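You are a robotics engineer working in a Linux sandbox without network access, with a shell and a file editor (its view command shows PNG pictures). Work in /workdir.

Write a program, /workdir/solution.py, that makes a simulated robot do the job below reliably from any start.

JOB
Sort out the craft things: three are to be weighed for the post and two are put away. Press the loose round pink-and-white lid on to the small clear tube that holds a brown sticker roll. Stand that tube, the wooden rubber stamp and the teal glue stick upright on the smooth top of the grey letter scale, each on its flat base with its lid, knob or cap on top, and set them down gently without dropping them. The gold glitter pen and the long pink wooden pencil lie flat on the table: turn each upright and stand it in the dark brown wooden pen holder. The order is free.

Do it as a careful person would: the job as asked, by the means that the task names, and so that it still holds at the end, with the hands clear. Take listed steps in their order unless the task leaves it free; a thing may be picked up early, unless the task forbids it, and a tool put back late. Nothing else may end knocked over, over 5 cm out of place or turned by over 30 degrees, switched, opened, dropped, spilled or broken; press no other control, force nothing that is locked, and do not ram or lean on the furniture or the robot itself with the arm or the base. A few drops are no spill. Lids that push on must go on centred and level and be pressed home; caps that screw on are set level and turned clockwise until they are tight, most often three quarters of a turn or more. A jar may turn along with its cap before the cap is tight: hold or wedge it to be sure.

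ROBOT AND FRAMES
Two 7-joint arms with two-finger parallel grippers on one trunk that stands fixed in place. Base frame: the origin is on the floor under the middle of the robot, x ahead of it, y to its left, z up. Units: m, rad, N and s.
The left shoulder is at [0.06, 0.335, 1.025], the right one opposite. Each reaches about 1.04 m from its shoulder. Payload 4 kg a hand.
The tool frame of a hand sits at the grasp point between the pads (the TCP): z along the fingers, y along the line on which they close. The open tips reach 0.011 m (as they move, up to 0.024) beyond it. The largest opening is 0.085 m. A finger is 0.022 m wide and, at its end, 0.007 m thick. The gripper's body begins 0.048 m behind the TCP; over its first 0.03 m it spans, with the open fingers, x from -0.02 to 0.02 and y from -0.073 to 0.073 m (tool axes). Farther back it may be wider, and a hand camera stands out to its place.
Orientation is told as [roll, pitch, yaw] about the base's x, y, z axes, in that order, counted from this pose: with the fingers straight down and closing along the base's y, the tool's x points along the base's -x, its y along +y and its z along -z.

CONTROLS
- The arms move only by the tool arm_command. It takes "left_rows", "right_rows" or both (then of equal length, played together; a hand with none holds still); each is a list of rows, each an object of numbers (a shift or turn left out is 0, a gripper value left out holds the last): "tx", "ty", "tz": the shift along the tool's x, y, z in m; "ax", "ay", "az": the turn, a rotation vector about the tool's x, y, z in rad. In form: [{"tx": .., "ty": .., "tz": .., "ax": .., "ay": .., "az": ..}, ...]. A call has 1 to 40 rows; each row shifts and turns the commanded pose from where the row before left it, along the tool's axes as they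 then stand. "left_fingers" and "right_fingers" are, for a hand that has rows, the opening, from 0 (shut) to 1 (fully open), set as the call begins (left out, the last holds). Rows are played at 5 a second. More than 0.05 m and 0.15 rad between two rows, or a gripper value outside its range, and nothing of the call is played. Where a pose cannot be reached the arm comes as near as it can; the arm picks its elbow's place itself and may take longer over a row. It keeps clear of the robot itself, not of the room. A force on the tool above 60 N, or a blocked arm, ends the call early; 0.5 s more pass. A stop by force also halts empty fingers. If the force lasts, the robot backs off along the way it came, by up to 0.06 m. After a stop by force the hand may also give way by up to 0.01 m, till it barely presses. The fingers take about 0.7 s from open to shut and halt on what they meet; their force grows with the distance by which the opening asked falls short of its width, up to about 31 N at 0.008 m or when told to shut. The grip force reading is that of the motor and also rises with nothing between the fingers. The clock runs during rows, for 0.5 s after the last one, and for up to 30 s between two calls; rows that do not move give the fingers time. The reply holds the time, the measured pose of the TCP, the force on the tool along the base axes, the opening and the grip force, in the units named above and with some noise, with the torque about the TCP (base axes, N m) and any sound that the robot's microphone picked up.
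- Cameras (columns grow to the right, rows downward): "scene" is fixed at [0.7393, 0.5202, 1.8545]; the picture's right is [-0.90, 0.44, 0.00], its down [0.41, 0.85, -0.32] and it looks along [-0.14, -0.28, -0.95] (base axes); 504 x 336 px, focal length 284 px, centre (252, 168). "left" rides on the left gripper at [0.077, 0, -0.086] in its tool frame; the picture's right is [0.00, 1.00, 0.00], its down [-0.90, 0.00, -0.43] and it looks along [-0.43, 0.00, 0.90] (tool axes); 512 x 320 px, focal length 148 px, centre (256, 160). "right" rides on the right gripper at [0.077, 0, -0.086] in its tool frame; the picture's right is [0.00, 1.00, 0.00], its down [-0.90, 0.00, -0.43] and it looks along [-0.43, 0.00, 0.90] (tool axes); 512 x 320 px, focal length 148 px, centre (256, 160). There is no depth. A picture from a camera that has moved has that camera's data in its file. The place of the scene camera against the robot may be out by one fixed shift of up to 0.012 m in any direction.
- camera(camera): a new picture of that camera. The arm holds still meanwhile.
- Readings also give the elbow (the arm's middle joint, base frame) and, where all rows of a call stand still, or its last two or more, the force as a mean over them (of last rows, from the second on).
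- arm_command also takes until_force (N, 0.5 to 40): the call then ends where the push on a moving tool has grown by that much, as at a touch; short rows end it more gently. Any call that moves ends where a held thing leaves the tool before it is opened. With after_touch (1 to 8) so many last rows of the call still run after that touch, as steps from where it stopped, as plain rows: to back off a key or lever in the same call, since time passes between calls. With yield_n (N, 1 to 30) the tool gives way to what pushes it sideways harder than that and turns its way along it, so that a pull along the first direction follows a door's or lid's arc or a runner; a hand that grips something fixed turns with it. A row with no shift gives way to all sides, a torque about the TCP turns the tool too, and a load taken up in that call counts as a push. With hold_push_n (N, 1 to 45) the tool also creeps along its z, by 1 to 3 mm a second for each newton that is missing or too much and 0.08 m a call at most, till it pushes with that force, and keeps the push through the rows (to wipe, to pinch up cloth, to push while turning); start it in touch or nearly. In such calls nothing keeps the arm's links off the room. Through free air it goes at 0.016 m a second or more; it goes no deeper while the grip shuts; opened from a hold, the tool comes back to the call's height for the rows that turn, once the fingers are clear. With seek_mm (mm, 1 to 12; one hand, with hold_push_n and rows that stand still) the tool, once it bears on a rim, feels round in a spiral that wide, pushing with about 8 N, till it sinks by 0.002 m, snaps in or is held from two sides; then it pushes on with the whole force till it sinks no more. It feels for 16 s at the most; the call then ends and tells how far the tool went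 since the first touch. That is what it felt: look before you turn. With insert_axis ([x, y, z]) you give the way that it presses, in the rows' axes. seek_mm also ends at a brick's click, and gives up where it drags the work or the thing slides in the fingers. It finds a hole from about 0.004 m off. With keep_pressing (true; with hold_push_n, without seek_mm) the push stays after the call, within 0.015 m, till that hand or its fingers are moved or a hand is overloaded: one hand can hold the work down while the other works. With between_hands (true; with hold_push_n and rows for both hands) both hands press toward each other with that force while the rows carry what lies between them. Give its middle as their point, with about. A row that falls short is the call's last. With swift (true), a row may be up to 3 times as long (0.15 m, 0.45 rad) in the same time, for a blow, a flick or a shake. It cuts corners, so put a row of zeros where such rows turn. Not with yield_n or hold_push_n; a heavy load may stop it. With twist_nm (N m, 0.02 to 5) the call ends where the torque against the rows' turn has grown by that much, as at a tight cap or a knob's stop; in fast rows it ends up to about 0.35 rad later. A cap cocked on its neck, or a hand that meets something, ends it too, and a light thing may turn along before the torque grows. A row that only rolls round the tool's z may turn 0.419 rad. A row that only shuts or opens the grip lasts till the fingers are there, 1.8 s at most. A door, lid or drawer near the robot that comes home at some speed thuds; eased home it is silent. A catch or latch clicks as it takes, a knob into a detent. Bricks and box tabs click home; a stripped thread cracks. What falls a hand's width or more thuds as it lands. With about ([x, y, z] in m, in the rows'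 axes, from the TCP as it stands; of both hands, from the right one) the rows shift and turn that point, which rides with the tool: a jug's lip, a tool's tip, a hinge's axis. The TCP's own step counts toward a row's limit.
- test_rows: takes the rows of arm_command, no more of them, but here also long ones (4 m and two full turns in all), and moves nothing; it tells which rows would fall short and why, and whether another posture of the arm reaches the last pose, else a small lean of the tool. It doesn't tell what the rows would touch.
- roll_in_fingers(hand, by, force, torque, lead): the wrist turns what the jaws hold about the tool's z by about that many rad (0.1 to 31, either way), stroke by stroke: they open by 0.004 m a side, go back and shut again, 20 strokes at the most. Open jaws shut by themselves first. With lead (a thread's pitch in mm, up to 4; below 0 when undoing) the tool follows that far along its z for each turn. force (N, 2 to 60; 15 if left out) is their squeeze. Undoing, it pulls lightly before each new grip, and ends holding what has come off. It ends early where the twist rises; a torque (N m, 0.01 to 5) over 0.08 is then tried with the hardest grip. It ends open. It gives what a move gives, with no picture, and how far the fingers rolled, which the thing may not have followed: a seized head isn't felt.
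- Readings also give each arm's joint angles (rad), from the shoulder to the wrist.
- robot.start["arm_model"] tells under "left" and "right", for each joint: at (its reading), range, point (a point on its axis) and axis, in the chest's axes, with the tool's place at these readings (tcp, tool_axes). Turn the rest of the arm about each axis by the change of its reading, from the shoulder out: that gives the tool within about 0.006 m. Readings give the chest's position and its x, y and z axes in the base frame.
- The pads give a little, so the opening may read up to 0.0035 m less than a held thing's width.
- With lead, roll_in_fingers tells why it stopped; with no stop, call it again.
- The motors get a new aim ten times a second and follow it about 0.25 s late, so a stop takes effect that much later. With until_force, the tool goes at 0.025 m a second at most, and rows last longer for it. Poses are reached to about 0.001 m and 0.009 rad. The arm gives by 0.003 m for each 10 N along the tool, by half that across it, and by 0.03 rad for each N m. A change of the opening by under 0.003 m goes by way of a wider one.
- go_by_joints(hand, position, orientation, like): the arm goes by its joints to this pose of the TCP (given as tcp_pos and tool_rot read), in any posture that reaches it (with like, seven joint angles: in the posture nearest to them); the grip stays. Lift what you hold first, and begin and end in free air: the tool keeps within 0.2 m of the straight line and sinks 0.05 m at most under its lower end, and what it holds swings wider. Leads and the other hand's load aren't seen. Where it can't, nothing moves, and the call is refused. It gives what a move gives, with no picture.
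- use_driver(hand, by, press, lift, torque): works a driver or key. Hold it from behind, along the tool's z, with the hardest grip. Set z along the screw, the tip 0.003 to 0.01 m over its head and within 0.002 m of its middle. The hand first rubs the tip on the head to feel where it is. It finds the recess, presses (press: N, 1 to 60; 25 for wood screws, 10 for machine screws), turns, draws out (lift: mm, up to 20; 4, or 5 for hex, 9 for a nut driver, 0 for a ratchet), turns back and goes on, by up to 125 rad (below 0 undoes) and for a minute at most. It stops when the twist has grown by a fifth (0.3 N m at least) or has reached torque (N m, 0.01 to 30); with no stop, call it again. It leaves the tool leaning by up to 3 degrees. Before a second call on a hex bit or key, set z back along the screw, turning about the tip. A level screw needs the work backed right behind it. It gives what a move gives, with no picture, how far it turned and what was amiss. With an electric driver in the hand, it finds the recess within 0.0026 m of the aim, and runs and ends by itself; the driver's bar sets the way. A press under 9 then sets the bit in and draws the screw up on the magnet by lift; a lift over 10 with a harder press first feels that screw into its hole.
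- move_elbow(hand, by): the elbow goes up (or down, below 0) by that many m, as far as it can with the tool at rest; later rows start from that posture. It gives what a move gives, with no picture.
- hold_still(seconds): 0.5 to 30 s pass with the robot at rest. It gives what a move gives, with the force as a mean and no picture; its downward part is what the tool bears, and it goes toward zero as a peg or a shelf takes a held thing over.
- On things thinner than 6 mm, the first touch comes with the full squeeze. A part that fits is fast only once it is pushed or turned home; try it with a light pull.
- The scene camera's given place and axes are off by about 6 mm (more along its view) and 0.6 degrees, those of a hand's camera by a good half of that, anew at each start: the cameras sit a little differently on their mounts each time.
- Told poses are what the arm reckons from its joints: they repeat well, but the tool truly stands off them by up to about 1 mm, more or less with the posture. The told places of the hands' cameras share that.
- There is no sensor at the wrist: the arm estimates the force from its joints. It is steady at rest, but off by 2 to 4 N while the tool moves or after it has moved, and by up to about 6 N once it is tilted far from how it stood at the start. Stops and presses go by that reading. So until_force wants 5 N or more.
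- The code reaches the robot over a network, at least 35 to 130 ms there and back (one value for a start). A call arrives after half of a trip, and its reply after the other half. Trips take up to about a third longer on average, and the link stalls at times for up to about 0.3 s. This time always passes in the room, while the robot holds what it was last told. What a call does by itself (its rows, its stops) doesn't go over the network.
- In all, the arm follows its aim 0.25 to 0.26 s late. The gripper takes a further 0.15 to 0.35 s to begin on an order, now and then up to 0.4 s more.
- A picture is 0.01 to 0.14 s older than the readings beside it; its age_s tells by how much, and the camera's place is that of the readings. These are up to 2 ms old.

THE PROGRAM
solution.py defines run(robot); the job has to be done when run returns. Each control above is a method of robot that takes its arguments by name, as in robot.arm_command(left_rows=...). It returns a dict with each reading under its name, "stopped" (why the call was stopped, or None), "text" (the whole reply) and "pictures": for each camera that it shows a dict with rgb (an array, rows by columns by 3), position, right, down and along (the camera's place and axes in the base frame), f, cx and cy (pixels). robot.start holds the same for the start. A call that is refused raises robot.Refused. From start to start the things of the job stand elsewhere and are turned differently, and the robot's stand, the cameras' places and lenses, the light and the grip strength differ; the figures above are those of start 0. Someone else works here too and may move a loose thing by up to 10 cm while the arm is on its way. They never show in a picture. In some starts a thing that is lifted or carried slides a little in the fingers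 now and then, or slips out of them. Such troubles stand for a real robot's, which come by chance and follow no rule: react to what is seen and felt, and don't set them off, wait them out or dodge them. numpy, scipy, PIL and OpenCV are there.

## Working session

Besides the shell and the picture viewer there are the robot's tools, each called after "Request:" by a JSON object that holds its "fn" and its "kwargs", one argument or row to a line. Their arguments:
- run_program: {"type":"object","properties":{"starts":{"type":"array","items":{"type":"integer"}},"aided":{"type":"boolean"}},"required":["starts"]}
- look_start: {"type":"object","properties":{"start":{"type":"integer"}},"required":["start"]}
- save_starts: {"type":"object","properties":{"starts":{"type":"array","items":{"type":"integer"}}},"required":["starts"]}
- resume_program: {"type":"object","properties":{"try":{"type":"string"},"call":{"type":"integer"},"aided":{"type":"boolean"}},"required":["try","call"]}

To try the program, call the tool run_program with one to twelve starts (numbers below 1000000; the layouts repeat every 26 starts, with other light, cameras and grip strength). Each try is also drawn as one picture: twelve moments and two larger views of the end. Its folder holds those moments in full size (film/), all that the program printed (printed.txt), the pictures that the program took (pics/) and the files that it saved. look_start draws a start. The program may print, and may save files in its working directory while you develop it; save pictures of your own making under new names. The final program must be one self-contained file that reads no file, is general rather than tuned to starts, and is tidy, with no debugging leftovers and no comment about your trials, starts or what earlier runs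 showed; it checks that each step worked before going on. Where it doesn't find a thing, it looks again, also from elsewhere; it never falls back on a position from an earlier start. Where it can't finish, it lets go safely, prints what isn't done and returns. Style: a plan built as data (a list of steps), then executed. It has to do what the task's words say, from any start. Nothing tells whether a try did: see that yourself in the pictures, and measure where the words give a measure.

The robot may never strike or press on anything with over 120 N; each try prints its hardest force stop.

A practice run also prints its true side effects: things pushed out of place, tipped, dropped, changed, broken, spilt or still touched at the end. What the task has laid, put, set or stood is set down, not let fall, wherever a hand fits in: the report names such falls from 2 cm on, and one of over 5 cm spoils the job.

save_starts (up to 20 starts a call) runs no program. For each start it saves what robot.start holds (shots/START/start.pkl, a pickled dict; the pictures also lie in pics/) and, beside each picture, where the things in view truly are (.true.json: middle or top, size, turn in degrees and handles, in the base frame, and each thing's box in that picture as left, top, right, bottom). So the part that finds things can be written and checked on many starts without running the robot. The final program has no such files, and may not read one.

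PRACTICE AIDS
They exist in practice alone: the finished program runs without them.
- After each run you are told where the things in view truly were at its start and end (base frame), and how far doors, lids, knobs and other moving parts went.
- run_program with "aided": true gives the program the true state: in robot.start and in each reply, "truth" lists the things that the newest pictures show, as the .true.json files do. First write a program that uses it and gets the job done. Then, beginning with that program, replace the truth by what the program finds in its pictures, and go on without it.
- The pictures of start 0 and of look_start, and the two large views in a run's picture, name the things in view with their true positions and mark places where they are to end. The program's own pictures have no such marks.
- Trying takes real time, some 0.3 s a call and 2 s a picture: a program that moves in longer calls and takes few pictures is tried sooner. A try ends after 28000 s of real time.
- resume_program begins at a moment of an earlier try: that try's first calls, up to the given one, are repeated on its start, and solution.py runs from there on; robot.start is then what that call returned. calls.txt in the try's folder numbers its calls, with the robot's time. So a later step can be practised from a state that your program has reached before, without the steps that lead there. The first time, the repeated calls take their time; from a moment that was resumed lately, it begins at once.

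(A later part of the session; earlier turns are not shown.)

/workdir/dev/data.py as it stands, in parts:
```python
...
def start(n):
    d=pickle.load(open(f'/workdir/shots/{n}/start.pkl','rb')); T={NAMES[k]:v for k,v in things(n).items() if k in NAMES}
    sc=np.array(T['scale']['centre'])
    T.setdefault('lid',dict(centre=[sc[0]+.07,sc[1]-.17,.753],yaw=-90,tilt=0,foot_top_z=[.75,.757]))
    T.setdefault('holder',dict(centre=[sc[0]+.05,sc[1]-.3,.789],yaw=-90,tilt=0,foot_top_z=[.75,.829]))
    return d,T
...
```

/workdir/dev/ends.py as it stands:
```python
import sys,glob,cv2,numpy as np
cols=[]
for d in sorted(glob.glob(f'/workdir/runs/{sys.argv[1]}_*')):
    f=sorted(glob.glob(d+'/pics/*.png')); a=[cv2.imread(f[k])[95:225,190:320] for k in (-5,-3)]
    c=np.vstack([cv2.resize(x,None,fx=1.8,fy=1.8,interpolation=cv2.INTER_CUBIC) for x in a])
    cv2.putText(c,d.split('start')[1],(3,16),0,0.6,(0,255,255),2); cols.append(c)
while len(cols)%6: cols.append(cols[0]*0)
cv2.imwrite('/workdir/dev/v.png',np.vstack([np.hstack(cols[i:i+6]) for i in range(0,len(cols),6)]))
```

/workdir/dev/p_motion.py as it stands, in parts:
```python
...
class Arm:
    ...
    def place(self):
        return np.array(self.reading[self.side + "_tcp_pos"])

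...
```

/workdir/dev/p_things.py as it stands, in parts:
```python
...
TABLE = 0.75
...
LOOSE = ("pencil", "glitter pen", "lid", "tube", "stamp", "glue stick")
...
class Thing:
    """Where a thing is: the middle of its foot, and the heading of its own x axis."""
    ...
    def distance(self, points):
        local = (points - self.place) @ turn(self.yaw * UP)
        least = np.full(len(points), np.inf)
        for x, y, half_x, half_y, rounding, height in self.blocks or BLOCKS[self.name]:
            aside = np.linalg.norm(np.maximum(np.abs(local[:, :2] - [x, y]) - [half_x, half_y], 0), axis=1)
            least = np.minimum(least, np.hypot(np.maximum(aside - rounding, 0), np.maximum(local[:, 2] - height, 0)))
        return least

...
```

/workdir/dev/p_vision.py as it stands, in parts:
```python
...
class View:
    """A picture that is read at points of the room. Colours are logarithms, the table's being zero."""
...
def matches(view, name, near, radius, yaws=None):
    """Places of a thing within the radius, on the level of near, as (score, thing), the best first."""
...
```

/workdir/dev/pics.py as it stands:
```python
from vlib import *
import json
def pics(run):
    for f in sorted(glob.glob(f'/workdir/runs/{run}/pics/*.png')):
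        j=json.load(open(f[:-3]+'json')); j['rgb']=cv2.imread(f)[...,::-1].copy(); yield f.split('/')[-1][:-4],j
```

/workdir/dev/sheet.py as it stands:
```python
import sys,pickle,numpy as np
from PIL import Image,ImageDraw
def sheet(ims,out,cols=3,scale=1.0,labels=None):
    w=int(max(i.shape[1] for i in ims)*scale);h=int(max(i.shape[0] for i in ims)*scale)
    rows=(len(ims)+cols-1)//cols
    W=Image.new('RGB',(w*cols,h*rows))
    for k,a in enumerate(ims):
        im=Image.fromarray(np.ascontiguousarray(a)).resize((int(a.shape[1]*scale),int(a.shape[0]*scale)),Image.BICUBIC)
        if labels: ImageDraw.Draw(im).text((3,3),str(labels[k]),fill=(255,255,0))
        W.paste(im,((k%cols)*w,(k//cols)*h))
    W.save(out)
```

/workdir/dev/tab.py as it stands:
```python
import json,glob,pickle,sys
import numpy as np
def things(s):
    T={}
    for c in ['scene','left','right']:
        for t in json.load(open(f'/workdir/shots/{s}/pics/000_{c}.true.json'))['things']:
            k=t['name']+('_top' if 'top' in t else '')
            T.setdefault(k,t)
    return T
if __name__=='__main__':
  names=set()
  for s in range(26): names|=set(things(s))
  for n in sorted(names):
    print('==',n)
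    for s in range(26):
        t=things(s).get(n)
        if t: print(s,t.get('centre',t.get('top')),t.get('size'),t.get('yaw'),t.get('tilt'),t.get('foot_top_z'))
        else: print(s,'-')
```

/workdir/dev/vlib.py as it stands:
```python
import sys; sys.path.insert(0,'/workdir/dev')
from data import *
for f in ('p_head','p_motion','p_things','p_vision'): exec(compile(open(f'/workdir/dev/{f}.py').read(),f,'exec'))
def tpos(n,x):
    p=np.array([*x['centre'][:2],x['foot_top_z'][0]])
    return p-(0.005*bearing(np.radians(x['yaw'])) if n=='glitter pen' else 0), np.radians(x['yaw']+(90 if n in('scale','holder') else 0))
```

Request:
{"fn": "run_program", "kwargs": {
  "starts": [1043,20517,77730,131071,262148,333335,480012,599999,714290,868686,905003,999983]
}}

```text
start 1043: the program ran to its end; ended at 348 s after 168 calls; force stops 0; side effects: none; picture: runs/040_start1043/film.png
truly, at the start (base frame, m): sticker tube middle [0.6, -0.12, 0.776], turned -90.0 degrees; rubber stamp middle [0.715, 0.336, 0.789], turned -61.0 degrees; letter scale pan top [0.648, 0.05, 0.768], turned -90.0 degrees; glue stick middle [0.494, 0.29, 0.798], turned -28.0 degrees; glitter pen middle [0.49, -0.185, 0.756], turned 77.0 degrees; pen holder top [0.68, -0.25, 0.753], turned -90.0 degrees; pencil middle [0.558, 0.502, 0.754], turned -180.0 degrees; sticker roll middle [0.6, -0.12, 0.776], turned -90.0 degrees; book charm pen middle [0.688, -0.26, 0.828], turned -160.0 degrees; gel pen middle [0.69, -0.283, 0.824], turned 170.0 degrees; pen holder middle [0.68, -0.25, 0.789], turned -90.0 degrees; letter scale tare button middle [0.544, -0.005, 0.769], slid to -0.0 (shut 0.0, open 0.002); sticker tube lid middle [0.7, -0.12, 0.753], turned -90.0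 degrees; letter scale middle [0.63, 0.05, 0.759], turned -90.0 degrees; bear sticky note pack middle [0.826, -0.23, 0.752], turned -90.0 degrees; wrapped craft mat middle [0.831, -0.139, 0.751], turned -91.0 degrees
truly, at the end (base frame, m): sticker tube middle [0.649, 0.007, 0.794], turned -82.0 degrees; rubber stamp middle [0.678, 0.072, 0.807], turned -85.0 degrees; letter scale pan top [0.648, 0.05, 0.768], turned -90.0 degrees; glue stick middle [0.61, 0.079, 0.816], turned -48.0 degrees; glitter pen middle [0.687, -0.22, 0.82], turned -163.0 degrees; pen holder top [0.68, -0.25, 0.753], turned -90.0 degrees; pencil middle [0.698, -0.234, 0.846], turned -169.0 degrees; gel pen middle [0.69, -0.283, 0.823], turned 169.0 degrees
truly, parts that move: letter scale tare button slides from 0 (shut) to 2 (open) mm: -0 at the start, -0 to -0 on the way, -0 at the end; stapler arm turns from 0 (shut) to 9 (open) degrees: -0 at the start, -0 to -0 on the way, -0 at the end; pen button slides from 0 (shut) to 4 (open) mm: -0 at the start, -0 to -0 on the way, -0 at the end
The job is done.

start 20517: the program ran to its end; ended at 334 s after 169 calls; force stops 0; side effects: none; picture: runs/040_start20517/film.png
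truly, at the start (base frame, m): sticker tube middle [0.6, -0.12, 0.776], turned -90.0 degrees; rubber stamp middle [0.715, 0.336, 0.789], turned -61.0 degrees; letter scale pan top [0.648, 0.05, 0.768], turned -90.0 degrees; glue stick middle [0.494, 0.29, 0.798], turned -28.0 degrees; glitter pen middle [0.49, -0.185, 0.756], turned 77.0 degrees; pen holder top [0.68, -0.25, 0.753], turned -90.0 degrees; pencil middle [0.558, 0.502, 0.754], turned -180.0 degrees; book charm pen middle [0.688, -0.26, 0.828], turned -160.0 degrees; gel pen middle [0.69, -0.283, 0.824], turned 170.0 degrees; sticker roll middle [0.6, -0.12, 0.776], turned -90.0 degrees; pen holder middle [0.68, -0.25, 0.789], turned -90.0 degrees; letter scale middle [0.63, 0.05, 0.759], turned -90.0 degrees; letter scale tare button middle [0.544, -0.005, 0.769], slid to -0.0 (shut 0.0, open 0.002); sticker tube lid middle [0.7, -0.12, 0.753], turned -90.0 degrees; bear sticky note pack middle [0.826, -0.23, 0.752], turned -90.0 degrees
truly, at the end (base frame, m): sticker tube middle [0.65, 0.006, 0.794], turned -83.0 degrees; rubber stamp middle [0.677, 0.07, 0.807], turned -84.0 degrees; letter scale pan top [0.648, 0.05, 0.768], turned -90.0 degrees; glue stick middle [0.61, 0.079, 0.816], turned -47.0 degrees; glitter pen middle [0.687, -0.225, 0.821], turned -168.0 degrees; pen holder top [0.68, -0.25, 0.753], turned -90.0 degrees; pencil middle [0.697, -0.237, 0.847], turned -167.0 degrees; gel pen middle [0.69, -0.283, 0.824], turned 169.0 degrees
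truly, parts that move: letter scale tare button slides from 0 (shut) to 2 (open) mm: -0 at the start, -0 to -0 on the way, -0 at the end; stapler arm turns from 0 (shut) to 9 (open) degrees: -0 at the start, -0 to -0 on the way, -0 at the end; pen button slides from 0 (shut) to 4 (open) mm: -0 at the start, -0 to -0 on the way, -0 at the end
The job is done.

start 77730: the program ran to its end; ended at 356 s after 168 calls; force stops 0; side effects: none; picture: runs/040_start77730/film.png
truly, at the start (base frame, m): sticker tube middle [0.65, -0.07, 0.776], turned -90.0 degrees; rubber stamp middle [0.793, 0.41, 0.789], turned -57.0 degrees; letter scale pan top [0.698, 0.1, 0.768], turned -90.0 degrees; glue stick middle [0.625, 0.506, 0.798], turned 6.0 degrees; glitter pen middle [0.561, -0.376, 0.756], turned -62.0 degrees; pen holder top [0.73, -0.2, 0.753], turned -90.0 degrees; pencil middle [0.792, 0.584, 0.754], turned -72.0 degrees; sticker roll middle [0.65, -0.07, 0.776], turned -90.0 degrees; book charm pen middle [0.738, -0.21, 0.828], turned -160.0 degrees; gel pen middle [0.74, -0.233, 0.824], turned 170.0 degrees; letter scale tare button middle [0.594, 0.045, 0.769], slid to -0.0 (shut 0.0, open 0.002); pen holder middle [0.73, -0.2, 0.789], turned -90.0 degrees; sticker tube lid middle [0.75, -0.07, 0.753], turned -90.0 degrees; letter scale middle [0.68, 0.1, 0.759], turned -90.0 degrees; bear sticky note pack middle [0.876, -0.18, 0.752], turned -90.0 degrees; wrapped craft mat middle [0.881, -0.089, 0.751], turned -91.0 degrees
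truly, at the end (base frame, m): sticker tube middle [0.699, 0.06, 0.794], turned -82.0 degrees; rubber stamp middle [0.726, 0.123, 0.807], turned -82.0 degrees; letter scale pan top [0.698, 0.1, 0.768], turned -90.0 degrees; glue stick middle [0.661, 0.131, 0.816], turned -29.0 degrees; glitter pen middle [0.736, -0.17, 0.82], turned -164.0 degrees; pen holder top [0.729, -0.2, 0.753], turned -89.0 degrees; pencil middle [0.747, -0.182, 0.846], turned -169.0 degrees
truly, parts that move: letter scale tare button slides from 0 (shut) to 2 (open) mm: -0 at the start, -0 to -0 on the way, -0 at the end; stapler arm turns from 0 (shut) to 9 (open) degrees: -0 at the start, -0 to -0 on the way, -0 at the end; print key slides from 0 (shut) to 2 (open) mm: -0 at the start, -0 to -0 on the way, -0 at the end; pen button slides from 0 (shut) to 4 (open) mm: -0 at the start, -0 to -0 on the way, -0 at the end
The job is done.

start 131071: the program ran to its end; ended at 382 s after 186 calls; force stops 0; side effects: none; picture: runs/040_start131071/film.png
truly, at the start (base frame, m): sticker tube middle [0.6, -0.17, 0.776], turned -90.0 degrees; rubber stamp middle [0.525, 0.264, 0.789], turned 44.0 degrees; letter scale pan top [0.648, 0.0, 0.768], turned -90.0 degrees; glue stick middle [0.611, 0.232, 0.798], turned -67.0 degrees; glitter pen middle [0.521, -0.424, 0.756], turned -124.0 degrees; pen holder top [0.68, -0.3, 0.753], turned -90.0 degrees; pencil middle [0.623, 0.455, 0.754], turned 173.0 degrees; book charm pen middle [0.688, -0.309, 0.828], turned -160.0 degrees; gel pen middle [0.69, -0.333, 0.824], turned 170.0 degrees; pen holder middle [0.68, -0.3, 0.789], turned -90.0 degrees; sticker roll middle [0.6, -0.17, 0.776], turned -90.0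 degrees; sticker tube lid middle [0.7, -0.17, 0.753], turned -90.0 degrees; letter scale tare button middle [0.544, -0.055, 0.769], slid to -0.0 (shut 0.0, open 0.002); bear sticky note pack middle [0.826, -0.28, 0.752], turned -90.0 degrees; letter scale middle [0.63, 0.0, 0.759], turned -90.0 degrees; wrapped craft mat middle [0.831, -0.189, 0.751], turned -91.0 degrees
truly, at the end (base frame, m): sticker tube middle [0.648, -0.041, 0.794], turned -80.0 degrees; rubber stamp middle [0.675, 0.022, 0.807], turned 26.0 degrees; letter scale pan top [0.648, 0.0, 0.768], turned -90.0 degrees; glue stick middle [0.609, 0.03, 0.816], turned -85.0 degrees; glitter pen middle [0.687, -0.269, 0.821], turned -168.0 degrees; pen holder top [0.68, -0.3, 0.753], turned -90.0 degrees; pencil middle [0.698, -0.282, 0.846], turned -170.0 degrees; gel pen middle [0.69, -0.333, 0.824], turned 170.0 degrees; book charm pen middle [0.688, -0.309, 0.828], turned -159.0 degrees
truly, parts that move: letter scale tare button slides from 0 (shut) to 2 (open) mm: -0 at the start, -0 to -0 on the way, -0 at the end; stapler arm turns from 0 (shut) to 9 (open) degrees: -0 at the start, -0 to -0 on the way, -0 at the end; print key slides from 0 (shut) to 2 (open) mm: -0 at the start, -0 to -0 on the way, -0 at the end; printer power key slides from 0 (shut) to 2 (open) mm: -0 at the start, -0 to -0 on the way, -0 at the end; badge press plunger slides from 0 (shut) to 46 (open) mm: -0 at the start, -0 to -0 on the way, -0 at the end; label printer lid turns from 0 (shut) to 105 (open) degrees: -0 at the start, -0 to -0 on the way, -0 at the end; pen button slides from 0 (shut) to 4 (open) mm: -0 at the start, -0 to -0 on the way, -0 at the end
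The job is done.

start 262148: the program ran to its end; ended at 373 s after 167 calls; force stops 0; side effects: none; picture: runs/040_start262148/film.png
truly, at the start (base frame, m): sticker tube middle [0.65, -0.07, 0.776], turned -90.0 degrees; rubber stamp middle [0.793, 0.41, 0.789], turned -57.0 degrees; letter scale pan top [0.698, 0.1, 0.768], turned -90.0 degrees; glue stick middle [0.625, 0.506, 0.798], turned 6.0 degrees; glitter pen middle [0.561, -0.376, 0.756], turned -62.0 degrees; pen holder top [0.73, -0.2, 0.753], turned -90.0 degrees; pencil middle [0.792, 0.584, 0.754], turned -72.0 degrees; letter scale tare button middle [0.594, 0.045, 0.769], slid to -0.0 (shut 0.0, open 0.002); letter scale middle [0.68, 0.1, 0.759], turned -90.0 degrees; sticker roll middle [0.65, -0.07, 0.776], turned -90.0 degrees; book charm pen middle [0.738, -0.21, 0.828], turned -160.0 degrees; gel pen middle [0.74, -0.233, 0.824], turned 170.0 degrees; pen holder middle [0.73, -0.2, 0.789], turned -90.0 degrees; sticker tube lid middle [0.75, -0.07, 0.753], turned -90.0 degrees
truly, at the end (base frame, m): sticker tube middle [0.698, 0.059, 0.794], turned -83.0 degrees; rubber stamp middle [0.727, 0.121, 0.807], turned -81.0 degrees; letter scale pan top [0.698, 0.1, 0.768], turned -90.0 degrees; glue stick middle [0.659, 0.13, 0.816], turned -29.0 degrees; glitter pen middle [0.737, -0.173, 0.821], turned -169.0 degrees; pen holder top [0.73, -0.2, 0.753], turned -90.0 degrees; pencil middle [0.748, -0.186, 0.846], turned 11.0 degrees
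truly, parts that move: letter scale tare button slides from 0 (shut) to 2 (open) mm: -0 at the start, -0 to -0 on the way, -0 at the end; stapler arm turns from 0 (shut) to 9 (open) degrees: -0 at the start, -0 to -0 on the way, -0 at the end; pen button slides from 0 (shut) to 4 (open) mm: -0 at the start, -0 to -0 on the way, -0 at the end; print key slides from 0 (shut) to 2 (open) mm: -0 at the start, -0 to -0 on the way, -0 at the end
The job is done.

start 333335: the program ran to its end; ended at 340 s after 166 calls; force stops 0; side effects: none; picture: runs/040_start333335/film.png
truly, at the start (base frame, m): sticker tube middle [0.65, -0.17, 0.776], turned -90.0 degrees; rubber stamp middle [0.756, 0.309, 0.789], turned 37.0 degrees; letter scale pan top [0.698, 0.0, 0.768], turned -90.0 degrees; glue stick middle [0.538, 0.403, 0.798], turned -95.0 degrees; glitter pen middle [0.622, -0.427, 0.756], turned 120.0 degrees; pen holder top [0.73, -0.3, 0.753], turned -90.0 degrees; pencil middle [0.694, 0.399, 0.754], turned 97.0 degrees; sticker roll middle [0.65, -0.17, 0.776], turned -90.0 degrees; letter scale tare button middle [0.594, -0.055, 0.769], slid to -0.0 (shut 0.0, open 0.002); book charm pen middle [0.738, -0.309, 0.828], turned -160.0 degrees; gel pen middle [0.74, -0.333, 0.824], turned 170.0 degrees; pen holder middle [0.73, -0.3, 0.789], turned -90.0 degrees; sticker tube lid middle [0.75, -0.17, 0.753], turned -90.0 degrees; letter scale middle [0.68, 0.0, 0.759], turned -90.0 degrees; wrapped craft mat middle [0.881, -0.189, 0.751], turned -91.0 degrees; bear sticky note pack middle [0.876, -0.28, 0.752], turned -90.0 degrees
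truly, at the end (base frame, m): sticker tube middle [0.699, -0.041, 0.794], turned -80.0 degrees; rubber stamp middle [0.725, 0.019, 0.807], turned 14.0 degrees; letter scale pan top [0.698, 0.0, 0.768], turned -90.0 degrees; glue stick middle [0.66, 0.028, 0.816], turned -130.0 degrees; glitter pen middle [0.735, -0.274, 0.821], turned -166.0 degrees; pen holder top [0.728, -0.3, 0.753], turned -88.0 degrees; pencil middle [0.745, -0.284, 0.846], turned 12.0 degrees
truly, parts that move: letter scale tare button slides from 0 (shut) to 2 (open) mm: -0 at the start, -0 to -0 on the way, -0 at the end; stapler arm turns from 0 (shut) to 9 (open) degrees: -0 at the start, -0 to -0 on the way, -0 at the end; pen button slides from 0 (shut) to 4 (open) mm: -0 at the start, -0 to -0 on the way, -0 at the end
The job is done.

start 480012: the program ran to its end; ended at 400 s after 202 calls; force stops 0; side effects: none; picture: runs/040_start480012/film.png
truly, at the start (base frame, m): sticker tube middle [0.65, -0.12, 0.776], turned -90.0 degrees; rubber stamp middle [0.581, 0.364, 0.789], turned -36.0 degrees; letter scale pan top [0.698, 0.05, 0.768], turned -90.0 degrees; glue stick middle [0.762, 0.319, 0.798], turned 81.0 degrees; glitter pen middle [0.598, -0.395, 0.756], turned -165.0 degrees; pen holder top [0.73, -0.25, 0.753], turned -90.0 degrees; pencil middle [0.73, 0.587, 0.754], turned -83.0 degrees; sticker roll middle [0.65, -0.12, 0.776], turned -90.0 degrees; letter scale tare button middle [0.594, -0.005, 0.769], slid to -0.0 (shut 0.0, open 0.002); book charm pen middle [0.738, -0.26, 0.828], turned -160.0 degrees; gel pen middle [0.74, -0.283, 0.824], turned 170.0 degrees; pen holder middle [0.73, -0.25, 0.789], turned -90.0 degrees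; letter scale middle [0.68, 0.05, 0.759], turned -90.0 degrees; sticker tube lid middle [0.75, -0.12, 0.753], turned -90.0 degrees
truly, at the end (base frame, m): sticker tube middle [0.699, 0.008, 0.794], turned -82.0 degrees; rubber stamp middle [0.725, 0.071, 0.807], turned -60.0 degrees; letter scale pan top [0.698, 0.05, 0.768], turned -90.0 degrees; glue stick middle [0.659, 0.077, 0.816], turned 59.0 degrees; glitter pen middle [0.736, -0.223, 0.821], turned -168.0 degrees; pen holder top [0.729, -0.25, 0.753], turned -89.0 degrees; pencil middle [0.747, -0.234, 0.846], turned 11.0 degrees
truly, parts that move: letter scale tare button slides from 0 (shut) to 2 (open) mm: -0 at the start, -0 to -0 on the way, -0 at the end; pen button slides from 0 (shut) to 4 (open) mm: -0 at the start, -0 to -0 on the way, -0 at the end; stapler arm turns from 0 (shut) to 9 (open) degrees: -0 at the start, -0 to -0 on the way, -0 at the end
The job is done.

start 599999: the program ran to its end; ended at 531 s after 287 calls; force stops 0; side effects: none; picture: runs/040_start599999/film.png
truly, at the start (base frame, m): sticker tube middle [0.7, -0.12, 0.776], turned -90.0 degrees; rubber stamp middle [0.796, 0.433, 0.789], turned -40.0 degrees; letter scale pan top [0.748, 0.05, 0.768], turned -90.0 degrees; glue stick middle [0.6, 0.435, 0.798], turned -19.0 degrees; glitter pen middle [0.636, -0.388, 0.756], turned 88.0 degrees; pen holder top [0.78, -0.25, 0.753], turned -90.0 degrees; pencil middle [0.755, 0.325, 0.754], turned 22.0 degrees; letter scale tare button middle [0.644, -0.005, 0.769], slid to -0.0 (shut 0.0, open 0.002); sticker roll middle [0.7, -0.12, 0.776], turned -90.0 degrees; letter scale middle [0.73, 0.05, 0.759], turned -90.0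 degrees; book charm pen middle [0.788, -0.26, 0.828], turned -160.0 degrees
truly, at the end (base frame, m): sticker tube middle [0.751, 0.006, 0.794], turned -82.0 degrees; rubber stamp middle [0.775, 0.072, 0.807], turned -67.0 degrees; letter scale pan top [0.748, 0.05, 0.768], turned -90.0 degrees; glue stick middle [0.709, 0.08, 0.816], turned -50.0 degrees; glitter pen middle [0.785, -0.222, 0.821], turned -169.0 degrees; pen holder top [0.779, -0.25, 0.753], turned -89.0 degrees; pencil middle [0.796, -0.233, 0.846], turned -167.0 degrees
truly, parts that move: letter scale tare button slides from 0 (shut) to 2 (open) mm: -0 at the start, -0 to -0 on the way, -0 at the end; stapler arm turns from 0 (shut) to 9 (open) degrees: -0 at the start, -0 to -0 on the way, -0 at the end; pen button slides from 0 (shut) to 4 (open) mm: -0 at the start, -0 to -0 on the way, -0 at the end
The job is done.

start 714290: the program ran to its end; ended at 344 s after 167 calls; force stops 0; side effects: none; picture: runs/040_start714290/film.png
truly, at the start (base frame, m): sticker tube middle [0.65, -0.17, 0.776], turned -90.0 degrees; rubber stamp middle [0.782, 0.214, 0.789], turned -25.0 degrees; letter scale pan top [0.698, 0.0, 0.768], turned -90.0 degrees; glue stick middle [0.72, 0.338, 0.798], turned 53.0 degrees; glitter pen middle [0.72, -0.423, 0.756], turned -43.0 degrees; pen holder top [0.73, -0.3, 0.753], turned -90.0 degrees; pencil middle [0.668, 0.45, 0.754], turned 158.0 degrees; sticker roll middle [0.65, -0.17, 0.776], turned -90.0 degrees; letter scale tare button middle [0.594, -0.055, 0.769], slid to -0.0 (shut 0.0, open 0.002); letter scale middle [0.68, 0.0, 0.759], turned -90.0 degrees; book charm pen middle [0.738, -0.31, 0.828],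 turned -160.0 degrees; gel pen middle [0.74, -0.333, 0.824], turned 170.0 degrees; pen holder middle [0.73, -0.3, 0.789], turned -90.0 degrees; sticker tube lid middle [0.75, -0.17, 0.753], turned -90.0 degrees
truly, at the end (base frame, m): sticker tube middle [0.699, -0.043, 0.794], turned -81.0 degrees; rubber stamp middle [0.726, 0.02, 0.807], turned -40.0 degrees; letter scale pan top [0.698, 0.0, 0.768], turned -90.0 degrees; glue stick middle [0.66, 0.029, 0.816], turned 26.0 degrees; glitter pen middle [0.738, -0.274, 0.821], turned -169.0 degrees; pen holder top [0.73, -0.3, 0.753], turned -90.0 degrees; pencil middle [0.748, -0.285, 0.846], turned -170.0 degrees
truly, parts that move: letter scale tare button slides from 0 (shut) to 2 (open) mm: -0 at the start, -0 to -0 on the way, -0 at the end; stapler arm turns from 0 (shut) to 9 (open) degrees: -0 at the start, -0 to -0 on the way, -0 at the end; pen button slides from 0 (shut) to 4 (open) mm: -0 at the start, -0 to -0 on the way, -0 at the end
The job is done.

start 868686: the program ran to its end; ended at 342 s after 169 calls; force stops 0; side effects: none; picture: runs/040_start868686/film.png
truly, at the start (base frame, m): sticker tube middle [0.65, -0.12, 0.776], turned -90.0 degrees; rubber stamp middle [0.581, 0.364, 0.789], turned -36.0 degrees; letter scale pan top [0.698, 0.05, 0.768], turned -90.0 degrees; glue stick middle [0.762, 0.319, 0.798], turned 81.0 degrees; glitter pen middle [0.598, -0.395, 0.756], turned -165.0 degrees; pen holder top [0.73, -0.25, 0.753], turned -90.0 degrees; pencil middle [0.73, 0.587, 0.754], turned -83.0 degrees; sticker roll middle [0.65, -0.12, 0.776], turned -90.0 degrees; book charm pen middle [0.738, -0.26, 0.828], turned -160.0 degrees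; gel pen middle [0.74, -0.283, 0.824], turned 170.0 degrees; pen holder middle [0.73, -0.25, 0.789], turned -90.0 degrees; letter scale tare button middle [0.594, -0.005, 0.769], slid to -0.0 (shut 0.0, open 0.002); sticker tube lid middle [0.75, -0.12, 0.753], turned -90.0 degrees; letter scale middle [0.68, 0.05, 0.759], turned -90.0 degrees; bear sticky note pack middle [0.876, -0.23, 0.752], turned -90.0 degrees
truly, at the end (base frame, m): sticker tube middle [0.698, 0.009, 0.794], turned -82.0 degrees; rubber stamp middle [0.724, 0.071, 0.807], turned -60.0 degrees; letter scale pan top [0.698, 0.05, 0.768], turned -90.0 degrees; glue stick middle [0.66, 0.079, 0.816], turned 58.0 degrees; glitter pen middle [0.735, -0.223, 0.821], turned -169.0 degrees; pen holder top [0.728, -0.25, 0.753], turned -88.0 degrees; pencil middle [0.746, -0.234, 0.846], turned 12.0 degrees
truly, parts that move: letter scale tare button slides from 0 (shut) to 2 (open) mm: -0 at the start, -0 to -0 on the way, -0 at the end; stapler arm turns from 0 (shut) to 9 (open) degrees: -0 at the start, -0 to -0 on the way, -0 at the end; pen button slides from 0 (shut) to 4 (open) mm: -0 at the start, -0 to -0 on the way, -0 at the end
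The job is done.

start 905003: the program ran to its end; ended at 347 s after 172 calls; force stops 0; side effects: none; picture: runs/040_start905003/film.png
truly, at the start (base frame, m): sticker tube middle [0.6, -0.12, 0.776], turned -90.0 degrees; rubber stamp middle [0.742, 0.405, 0.789], turned 78.0 degrees; letter scale pan top [0.648, 0.05, 0.768], turned -90.0 degrees; glue stick middle [0.629, 0.341, 0.798], turned 43.0 degrees; glitter pen middle [0.48, -0.439, 0.756], turned -90.0 degrees; pen holder top [0.68, -0.25, 0.753], turned -90.0 degrees; pencil middle [0.723, 0.552, 0.754], turned -134.0 degrees; sticker roll middle [0.6, -0.12, 0.776], turned -90.0 degrees; letter scale tare button middle [0.544, -0.005, 0.769], slid to -0.0 (shut 0.0, open 0.002); letter scale middle [0.63, 0.05, 0.759], turned -90.0 degrees; book charm pen middle [0.688, -0.259, 0.828], turned -160.0 degrees; gel pen middle [0.69, -0.283, 0.824], turned 170.0 degrees; pen holder middle [0.68, -0.25, 0.789], turned -90.0 degrees; sticker tube lid middle [0.7, -0.12, 0.753], turned -90.0 degrees
truly, at the end (base frame, m): sticker tube middle [0.649, 0.009, 0.794], turned -82.0 degrees; rubber stamp middle [0.676, 0.072, 0.807], turned 49.0 degrees; letter scale pan top [0.648, 0.05, 0.768], turned -90.0 degrees; glue stick middle [0.611, 0.079, 0.816], turned 18.0 degrees; glitter pen middle [0.687, -0.224, 0.82], turned -168.0 degrees; pen holder top [0.68, -0.25, 0.753], turned -90.0 degrees; pencil middle [0.698, -0.235, 0.846], turned 10.0 degrees; gel pen middle [0.69, -0.283, 0.823], turned 170.0 degrees
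truly, parts that move: letter scale tare button slides from 0 (shut) to 2 (open) mm: -0 at the start, -0 to -0 on the way, -0 at the end; pen button slides from 0 (shut) to 4 (open) mm: -0 at the start, -0 to -0 on the way, -0 at the end; stapler arm turns from 0 (shut) to 9 (open) degrees: -0 at the start, -0 to -0 on the way, -0 at the end
The job is done.

start 999983: the program ran to its end; ended at 355 s after 164 calls; force stops 0; side effects: none; picture: runs/040_start999983/film.png
truly, at the start (base frame, m): sticker tube middle [0.7, -0.12, 0.776], turned -90.0 degrees; rubber stamp middle [0.796, 0.433, 0.789], turned -40.0 degrees; letter scale pan top [0.748, 0.05, 0.768], turned -90.0 degrees; glue stick middle [0.6, 0.435, 0.798], turned -19.0 degrees; glitter pen middle [0.636, -0.388, 0.756], turned 88.0 degrees; pen holder top [0.78, -0.25, 0.753], turned -90.0 degrees; pencil middle [0.755, 0.325, 0.754], turned 22.0 degrees; sticker roll middle [0.7, -0.12, 0.776], turned -90.0 degrees; letter scale tare button middle [0.644, -0.005, 0.769], slid to -0.0 (shut 0.0, open 0.002); book charm pen middle [0.788, -0.26, 0.828], turned -160.0 degrees; gel pen middle [0.79, -0.283, 0.824], turned 170.0 degrees; pen holder middle [0.78, -0.25, 0.789], turned -90.0 degrees; sticker tube lid middle [0.8, -0.12, 0.753], turned -90.0 degrees; letter scale middle [0.73, 0.05, 0.759], turned -90.0 degrees
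truly, at the end (base frame, m): sticker tube middle [0.749, 0.008, 0.794], turned -82.0 degrees; rubber stamp middle [0.777, 0.073, 0.807], turned -67.0 degrees; letter scale pan top [0.748, 0.05, 0.768], turned -90.0 degrees; glue stick middle [0.711, 0.08, 0.816], turned -49.0 degrees; glitter pen middle [0.788, -0.221, 0.821], turned -165.0 degrees; pen holder top [0.78, -0.25, 0.753], turned -90.0 degrees; pencil middle [0.798, -0.235, 0.846], turned -168.0 degrees
truly, parts that move: letter scale tare button slides from 0 (shut) to 2 (open) mm: -0 at the start, -0 to -0 on the way, -0 at the end; pen button slides from 0 (shut) to 4 (open) mm: -0 at the start, -0 to -0 on the way, -0 at the end; stapler arm turns from 0 (shut) to 9 (open) degrees: -0 at the start, -0 to -0 on the way, -0 at the end
The job is done.
```

```bash
cd /workdir; export OMP_NUM_THREADS=1 OPENBLAS_NUM_THREADS=1; python dev/ends.py 040; python - <<'P'
import json,glob
for run in ('040_start599999','040_start480012'):
    out=[]
    for f in sorted(glob.glob(f'/workdir/runs/{run}/pics/*.json')):
        j=json.load(open(f))
        if 'position' in j: out.append(f"{f.split('/')[-1][:5]}({j['position'][0]:.2f},{j['position'][1]:.2f},{j['position'][2]:.2f})")
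    print(run,' '.join(out))
P
grep -E "held|SLID" runs/019_start40/out.txt | grep pen | head; grep -E "held|SLID" runs/012_start23/out.txt | grep pencil | head
```

```text
040_start599999 000_l(0.35,0.16,1.16) 000_r(0.36,-0.13,1.17) 000_s(0.94,0.03,1.79) 005_s(0.94,0.03,1.79) 008_l(0.74,0.04,1.01) 010_l(0.72,0.05,1.01) 013_l(0.73,0.05,1.01) 015_l(0.72,0.05,1.01) 019_r(0.72,0.05,1.01) 022_r(0.69,0.02,1.01) 024_r(0.72,0.05,1.01) 027_r(0.69,0.04,1.01) 029_r(0.79,-0.26,1.01) 032_r(0.65,-0.40,1.01) 034_r(0.71,-0.13,1.01) 038_l(0.77,0.31,1.01) 041_l(0.62,0.41,1.01) 043_l(0.59,0.44,1.01) 045_l(0.81,0.42,1.01) 048_l(0.80,0.42,1.09) 050_s(0.94,0.03,1.79) 052_l(0.81,0.42,1.01) 056_r(0.66,-0.43,1.01) 060_l(0.58,0.50,1.01) 064_r(0.57,-0.55,1.09) 066_r(0.75,-0.55,1.09) 068_r(0.57,-0.37,1.09) 071_r(0.75,-0.37,1.09) 073_r(0.57,-0.19,1.09) 076_r(0.75,-0.19,1.09) 078_r(0.58,-0.01,1.09) 080_r(0.75,-0.01,1.09) 085_l(0.57,0.17,1.09) 087_l(0.75,0.17,1.09) 090_l(0.57,0.35,1.09) 092_l(0.75,0.35,1.09) 094_l(0.57,0.53,1.09) 097_l(0.75,0.53,1.09) 099_l(0.80,0.42,1.01) 101_l(0.80,0.42,1.09) 103_s(0.94,0.03,1.79) 105_l(0.80,0.42,1.01) 109_r(0.66,-0.43,1.01) 112_l(0.58,0.50,1.01) 116_r(0.57,-0.55,1.09) 118_r(0.75,-0.55,1.09) 120_r(0.57,-0.37,1.09) 122_r(0.75,-0.37,1.09) 125_r(0.57,-0.19,1.09) 127_r(0.75,-0.19,1.09) 129_r(0.57,-0.01,1.09) 131_r(0.75,-0.01,1.09) 135_l(0.58,0.17,1.09) 137_l(0.75,0.17,1.09) 139_l(0.57,0.35,1.09) 141_l(0.75,0.35,1.09) 144_l(0.57,0.53,1.09) 146_l(0.76,0.53,1.09) 148_l(0.80,0.45,1.01) 150_l(0.80,0.45,1.09) 152_s(0.94,0.03,1.79) 154_l(0.80,0.45,1.01) 156_l(0.81,0.41,1.01) 158_l(0.57,0.39,1.01) 161_r(0.57,-0.55,1.09) 164_r(0.75,-0.55,1.09) 166_r(0.57,-0.37,1.09) 168_r(0.75,-0.37,1.09) 170_r(0.57,-0.19,1.09) 172_r(0.75,-0.19,1.09) 174_r(0.79,-0.12,1.01) 176_r(0.69,-0.12,1.01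) 179_r(0.79,-0.12,1.01) 181_r(0.85,-0.10,0.91) 200_l(0.72,0.06,1.01) 205_r(0.69,-0.12,1.01) 207_r(0.70,-0.12,0.95) 220_r(0.74,0.01,1.01) 222_r(0.77,-0.25,1.01) 224_r(0.63,-0.39,0.94) 227_r(0.63,-0.50,0.89) 246_r(0.77,-0.25,1.01) 248_r(0.77,-0.25,1.01) 251_l(0.75,0.33,1.01) 254_l(0.62,0.27,0.89) 271_r(0.77,-0.25,1.01) 276_l(0.72,0.05,1.01) 278_s(0.94,0.03,1.79) 280_l(0.80,0.42,1.01) 282_l(0.83,0.44,0.99) 294_l(0.77,0.08,1.01) 296_l(0.72,0.05,1.01) 298_l(0.59,0.43,1.01) 300_l(0.63,0.44,0.99) 311_l(0.70,0.08,1.01) 314_r(0.74,0.01,1.01) 316_r(0.77,-0.25,1.01) 318_r(0.77,-0.25,1.01) 321_l(0.77,0.08,1.01) 323_l(0.70,0.08,1.01)
040_start480012 000_l(0.48,0.28,1.07) 000_r(0.44,-0.15,1.11) 000_s(0.74,0.13,1.93) 005_s(0.74,0.13,1.93) 009_l(0.68,0.06,1.01) 012_l(0.67,0.05,1.01) 014_l(0.67,0.05,1.01) 017_l(0.67,0.05,1.01) 022_r(0.67,0.04,1.01) 024_r(0.67,0.04,1.01) 027_r(0.67,0.04,1.01) 029_r(0.67,0.04,1.01) 032_r(0.73,-0.25,1.01) 034_r(0.61,-0.39,1.01) 037_r(0.65,-0.12,1.01) 041_l(0.76,0.33,1.01) 043_l(0.59,0.36,1.01) 045_l(0.59,0.36,1.09) 048_s(0.74,0.13,1.93) 050_r(0.65,-0.38,1.01) 054_l(0.83,0.06,1.01) 057_l(0.59,0.37,1.01) 060_r(0.57,-0.55,1.09) 063_r(0.75,-0.55,1.09) 065_r(0.57,-0.37,1.09) 067_r(0.75,-0.37,1.09) 070_r(0.57,-0.19,1.09) 072_r(0.75,-0.19,1.09) 074_r(0.74,-0.13,1.01) 078_l(0.73,0.60,1.01) 081_l(0.51,0.71,1.01) 083_l(0.51,0.72,1.09) 085_s(0.74,0.13,1.93) 087_l(0.58,0.37,1.01) 092_r(0.64,-0.13,1.01) 094_r(0.74,-0.13,1.01) 096_r(0.81,-0.10,0.90) 113_r(0.67,0.04,1.01) 116_r(0.64,-0.12,1.01) 118_r(0.66,-0.12,0.96) 131_r(0.69,0.00,1.01) 133_r(0.72,-0.25,1.01) 135_r(0.59,-0.39,0.94) 137_r(0.71,-0.37,0.89) 157_r(0.72,-0.25,1.01) 159_r(0.72,-0.25,1.01) 162_l(0.72,0.58,1.01) 165_l(0.75,0.44,0.89) 183_r(0.72,-0.25,1.01) 186_r(0.67,0.04,1.01) 189_l(0.57,0.36,1.01) 191_l(0.61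,0.37,0.99) 202_l(0.72,0.07,1.01) 207_r(0.67,0.04,1.01) 210_l(0.76,0.32,1.01) 212_l(0.79,0.32,0.99) 223_l(0.65,0.08,1.01) 226_r(0.69,0.00,1.01) 228_r(0.72,-0.25,1.01) 230_r(0.72,-0.25,1.01) 234_l(0.72,0.07,1.01) 236_l(0.65,0.08,1.01)
 116.1 #23 held glitter pen gripped gap 0.0108 [-41.1   0.7  23.5] [0.688, -0.383, 0.756] tilt 0
 117.5 #24 held glitter pen check gap 0.0108 [-41.4   0.6  23.4] [0.688, -0.384, 0.787] tilt 0
 128.1 #25 SLID glitter pen check gap 0.0104 [-41.1  -2.5  23.3] [0.7, -0.209, 0.981] tilt 100
 136.6 #26 held glitter pen check gap 0.0104 [-40.6  -2.   23.6] [0.726, -0.219, 0.826] tilt 100
 161.4 #31 held pencil gripped gap 0.0068 [-62.6  -0.2  28.1] [0.574, 0.455, 0.754] tilt 0
 162.8 #32 held pencil check gap 0.0068 [-62.4  -0.2  28.3] [0.574, 0.455, 0.784] tilt 0
 172.8 #33 held pencil check gap 0.0068 [-62.5  -0.6  28. ] [0.767, -0.223, 1.01] tilt 87
 181.4 #34 held pencil check gap 0.0068 [-62.9  -0.1  28.1] [0.74, -0.232, 0.853] tilt 86
 144.1 #28 held pencil gripped gap 0.0068 [-61.    0.7  20.5] [0.754, 0.326, 0.754] tilt 1
 145.6 #29 held pencil check gap 0.0068 [-61.8   1.2  20.1] [0.755, 0.327, 0.785] tilt 1
 157.1 #30 SLID pencil check gap 0.0068 [-61.3  -2.5  20.8] [0.773, -0.216, 0.952] tilt 85
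 163.9 #31 held pencil check gap 0.0068 [-61.2  -2.1  21.2] [0.785, -0.237, 0.855] tilt 85
```

View /workdir/dev/v.png

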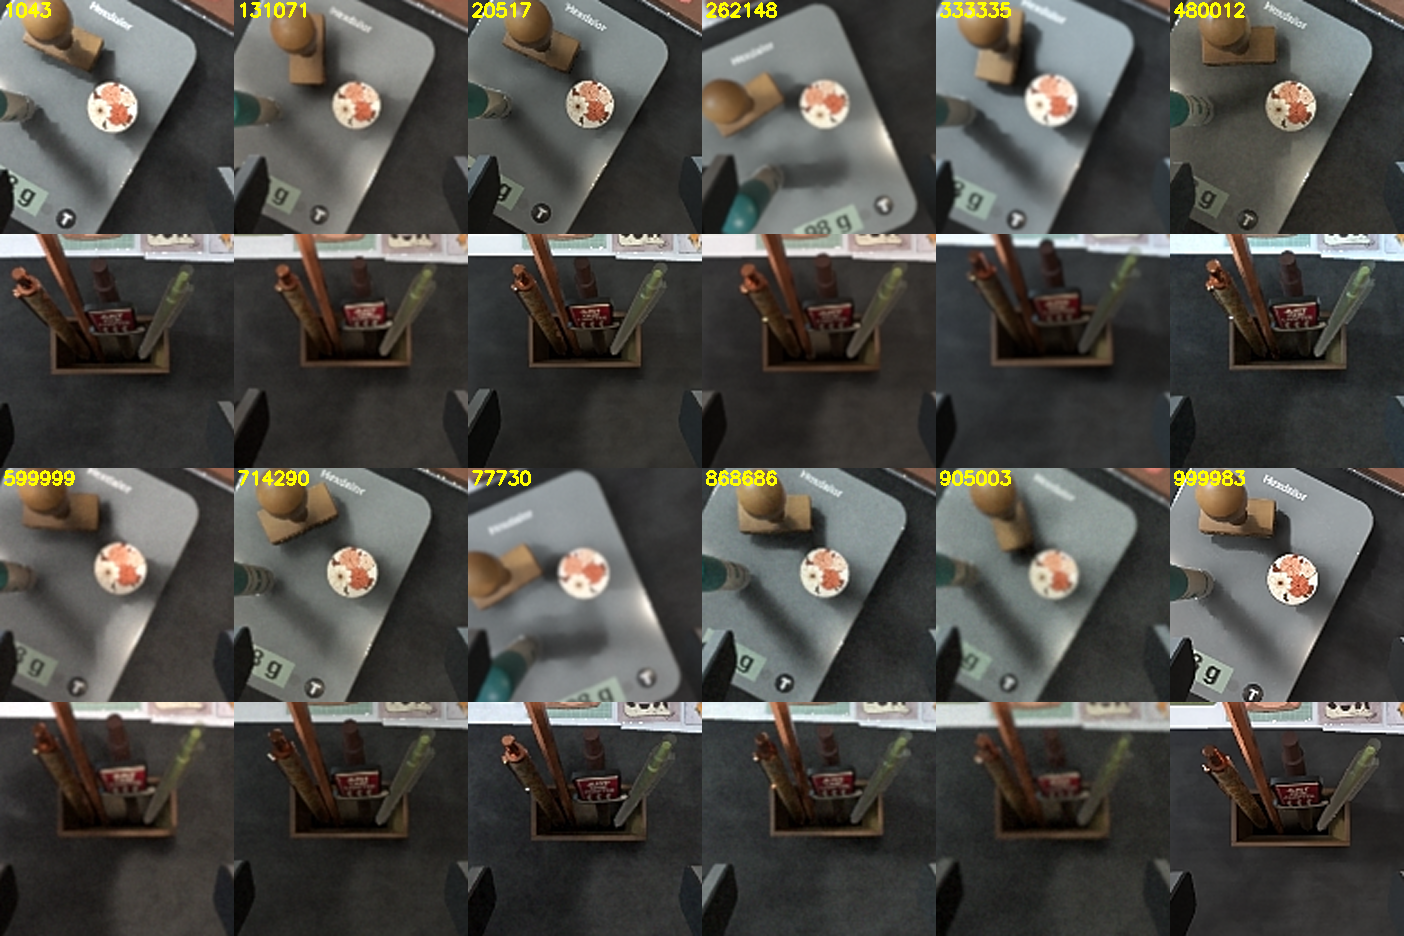

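```bash
cd /workdir/dev; cat data.py | head -50; ls ../shots | tr '\n' ' '; nproc; cat > t44.py <<'P'
from pics import *
import pickle, os
from multiprocessing import Pool
DESK=np.array([0.68,0.05,TABLE])
ALL=LOOSE+('scale','holder')
def one(d):
    run=d.split('/')[-1]
    f=[x for x in sorted(glob.glob(d+'/pics/*_scene.png')) if '/000_' not in x]
    if not f: return None
    j=json.load(open(f[0][:-3]+'json')); j['rgb']=cv2.imread(f[0])[...,::-1].copy()
    v=View(j)
    return run,{n:[(s,t.place,t.yaw) for s,t in matches(v,n,DESK,0.8)] for n in ALL}
if __name__=='__main__':
    seen={}
    for d in sorted(glob.glob('/workdir/runs/0[234]*_start*')):
        if int(d.split('/')[-1][:3])>=20: seen[d.split('start')[1]]=d
    with Pool(os.cpu_count()) as p: r=[x for x in p.map(one,list(seen.values())) if x]
    pickle.dump(r,open('sketches.pkl','wb')); print(len(r))
P
export OMP_NUM_THREADS=1 OPENBLAS_NUM_THREADS=1; time timeout 560 python t44.py
```

```text
import pickle,glob,sys,numpy as np,cv2
sys.path.insert(0,'/workdir/dev')
from tab import things
from sheet import sheet
NAMES={'sticker tube':'tube','sticker tube lid':'lid','rubber stamp':'stamp','glue stick':'glue stick','glitter pen':'glitter pen','pencil':'pencil','letter scale':'scale','pen holder':'holder'}
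def start(n):
    d=pickle.load(open(f'/workdir/shots/{n}/start.pkl','rb')); T={NAMES[k]:v for k,v in things(n).items() if k in NAMES}
    sc=np.array(T['scale']['centre'])
    T.setdefault('lid',dict(centre=[sc[0]+.07,sc[1]-.17,.753],yaw=-90,tilt=0,foot_top_z=[.75,.757]))
    T.setdefault('holder',dict(centre=[sc[0]+.05,sc[1]-.3,.789],yaw=-90,tilt=0,foot_top_z=[.75,.829]))
    return d,T
def shots(pat='*'):
    for f in sorted(glob.glob(f'/workdir/runs/{pat}/shot*.pkl')):
        s=pickle.load(open(f,'rb')); s['file']=f[14:-4]; yield s
def rect(p,c,z,half,pitch):
    g=np.arange(half,-half,-pitch); X,Y=np.meshgrid(c[0]+g,c[1]+g,indexing='ij')
    P=np.stack([X,Y,X*0+z],-1)-p['position']; d=P@p['along']
    return cv2.remap(p['rgb'],(p['cx']+p['f']*(P@p['right'])/d-.5).astype('f4'),(p['cy']+p['f']*(P@p['down'])/d-.5).astype('f4'),cv2.INTER_CUBIC)
0 1 10 11 12 13 14 15 16 17 18 19 2 20 21 22 23 24 25 26 27 28 29 3 30 31 32 33 34 35 36 37 38 39 4 40 41 42 43 44 45 5 6 7 8 9 2
48
real	6m10.642s
user	11m3.219s
sys	0m18.476s
```

```bash
cd /workdir/dev; cat > t45.py <<'P'
from vlib import *
import pickle, collections
R=pickle.load(open('sketches.pkl','rb'))
ALL=LOOSE+('scale','holder')
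TR={n:start(n)[1] for n in range(26)}
def free(t,things): return all(o.distance(t.place[None])[0]>0.002 for o in things.values())
def ordered(c,order,least=0.3):
    th={}
    for n in order:
        for s,p,y in c[n]:
            t=Thing(n,p,y)
            if s>least and free(t,th): th[n]=t; break
    return th
def greedy(c,least=0.3):
    th={}
    for s,n,p,y in sorted([(s,n,p,y) for n in ALL for s,p,y in c[n]],key=lambda i:-i[0]):
        t=Thing(n,p,y)
        if s>least and n not in th and free(t,th): th[n]=t
    return th
pol={'now':lambda c:ordered(c,ALL),'greedy':greedy,'stampfirst':lambda c:ordered(c,("pencil","glitter pen","stamp","lid","tube","glue stick","scale","holder"))}
for k,f in pol.items():
    bad=[]
    for run,c in R:
        T=TR[int(run.split('start')[1])%26]; th=f(c)
        for n in ALL:
            if n not in T: continue
            if n not in th: bad.append((run.split('start')[1],n,'missing'))
            elif np.linalg.norm(th[n].place[:2]-T[n]['centre'][:2])>0.04:
                near=min(T,key=lambda m:np.linalg.norm(th[n].place[:2]-T[m]['centre'][:2]))
                bad.append((run.split('start')[1],n,near if np.linalg.norm(th[n].place[:2]-T[near]['centre'][:2])<0.06 else tuple(th[n].place[:2].round(2).tolist())))
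    print(k,len(bad),bad)
for run,c in R:
    if run.split('start')[1] in('599999','480012'):
        print(run,{n:[(round(s,2),p[:2].round(2).tolist()) for s,p,y in c[n]] for n in('lid','stamp')})
P
python t45.py
```

```text
now 14 [('37', 'glitter pen', 'missing'), ('37', 'lid', 'stamp'), ('37', 'stamp', (0.46, 0.62)), ('55', 'lid', 'stamp'), ('55', 'stamp', (0.47, 0.74)), ('58', 'tube', (0.72, 0.11)), ('61', 'lid', (0.78, 0.07)), ('66', 'lid', 'stamp'), ('66', 'stamp', (0.5, 0.55)), ('71', 'holder', 'missing'), ('131071', 'lid', (0.81, 0.66)), ('480012', 'lid', 'stamp'), ('480012', 'stamp', (0.52, 0.72)), ('599999', 'lid', 'stamp')]
greedy 10 [('37', 'glitter pen', 'missing'), ('37', 'lid', (0.82, 0.72)), ('55', 'lid', (0.47, 0.8)), ('58', 'tube', (0.77, -0.02)), ('61', 'lid', (0.78, 0.07)), ('66', 'lid', 'missing'), ('71', 'holder', 'missing'), ('131071', 'lid', (0.81, 0.66)), ('480012', 'lid', (0.66, -0.38)), ('599999', 'lid', (0.9, 0.04))]
stampfirst 9 [('37', 'glitter pen', 'missing'), ('37', 'lid', (0.82, 0.72)), ('55', 'lid', (0.47, 0.8)), ('58', 'tube', (0.72, 0.11)), ('61', 'lid', (0.78, 0.07)), ('66', 'lid', 'missing'), ('71', 'holder', 'missing'), ('131071', 'lid', (0.81, 0.66)), ('599999', 'lid', (0.9, 0.04))]
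040_start480012 {'lid': [(0.43, [0.66, -0.38]), (0.39, [0.6, 0.37]), (0.34, [0.76, -0.11]), (0.0, [0.58, 0.39])], 'stamp': [(1.0, [0.59, 0.37]), (0.41, [0.52, 0.72]), (0.3, [0.52, 0.81]), (0.25, [0.52, -0.42])]}
040_start599999 {'lid': [(0.67, [0.8, 0.45]), (0.41, [0.82, 0.42]), (0.33, [0.9, 0.04]), (0.29, [0.58, 0.39])], 'stamp': [(0.84, [0.81, 0.42]), (0.28, [0.67, -0.43]), (0.27, [0.58, 0.5]), (0.26, [0.58, 0.55])]}
```

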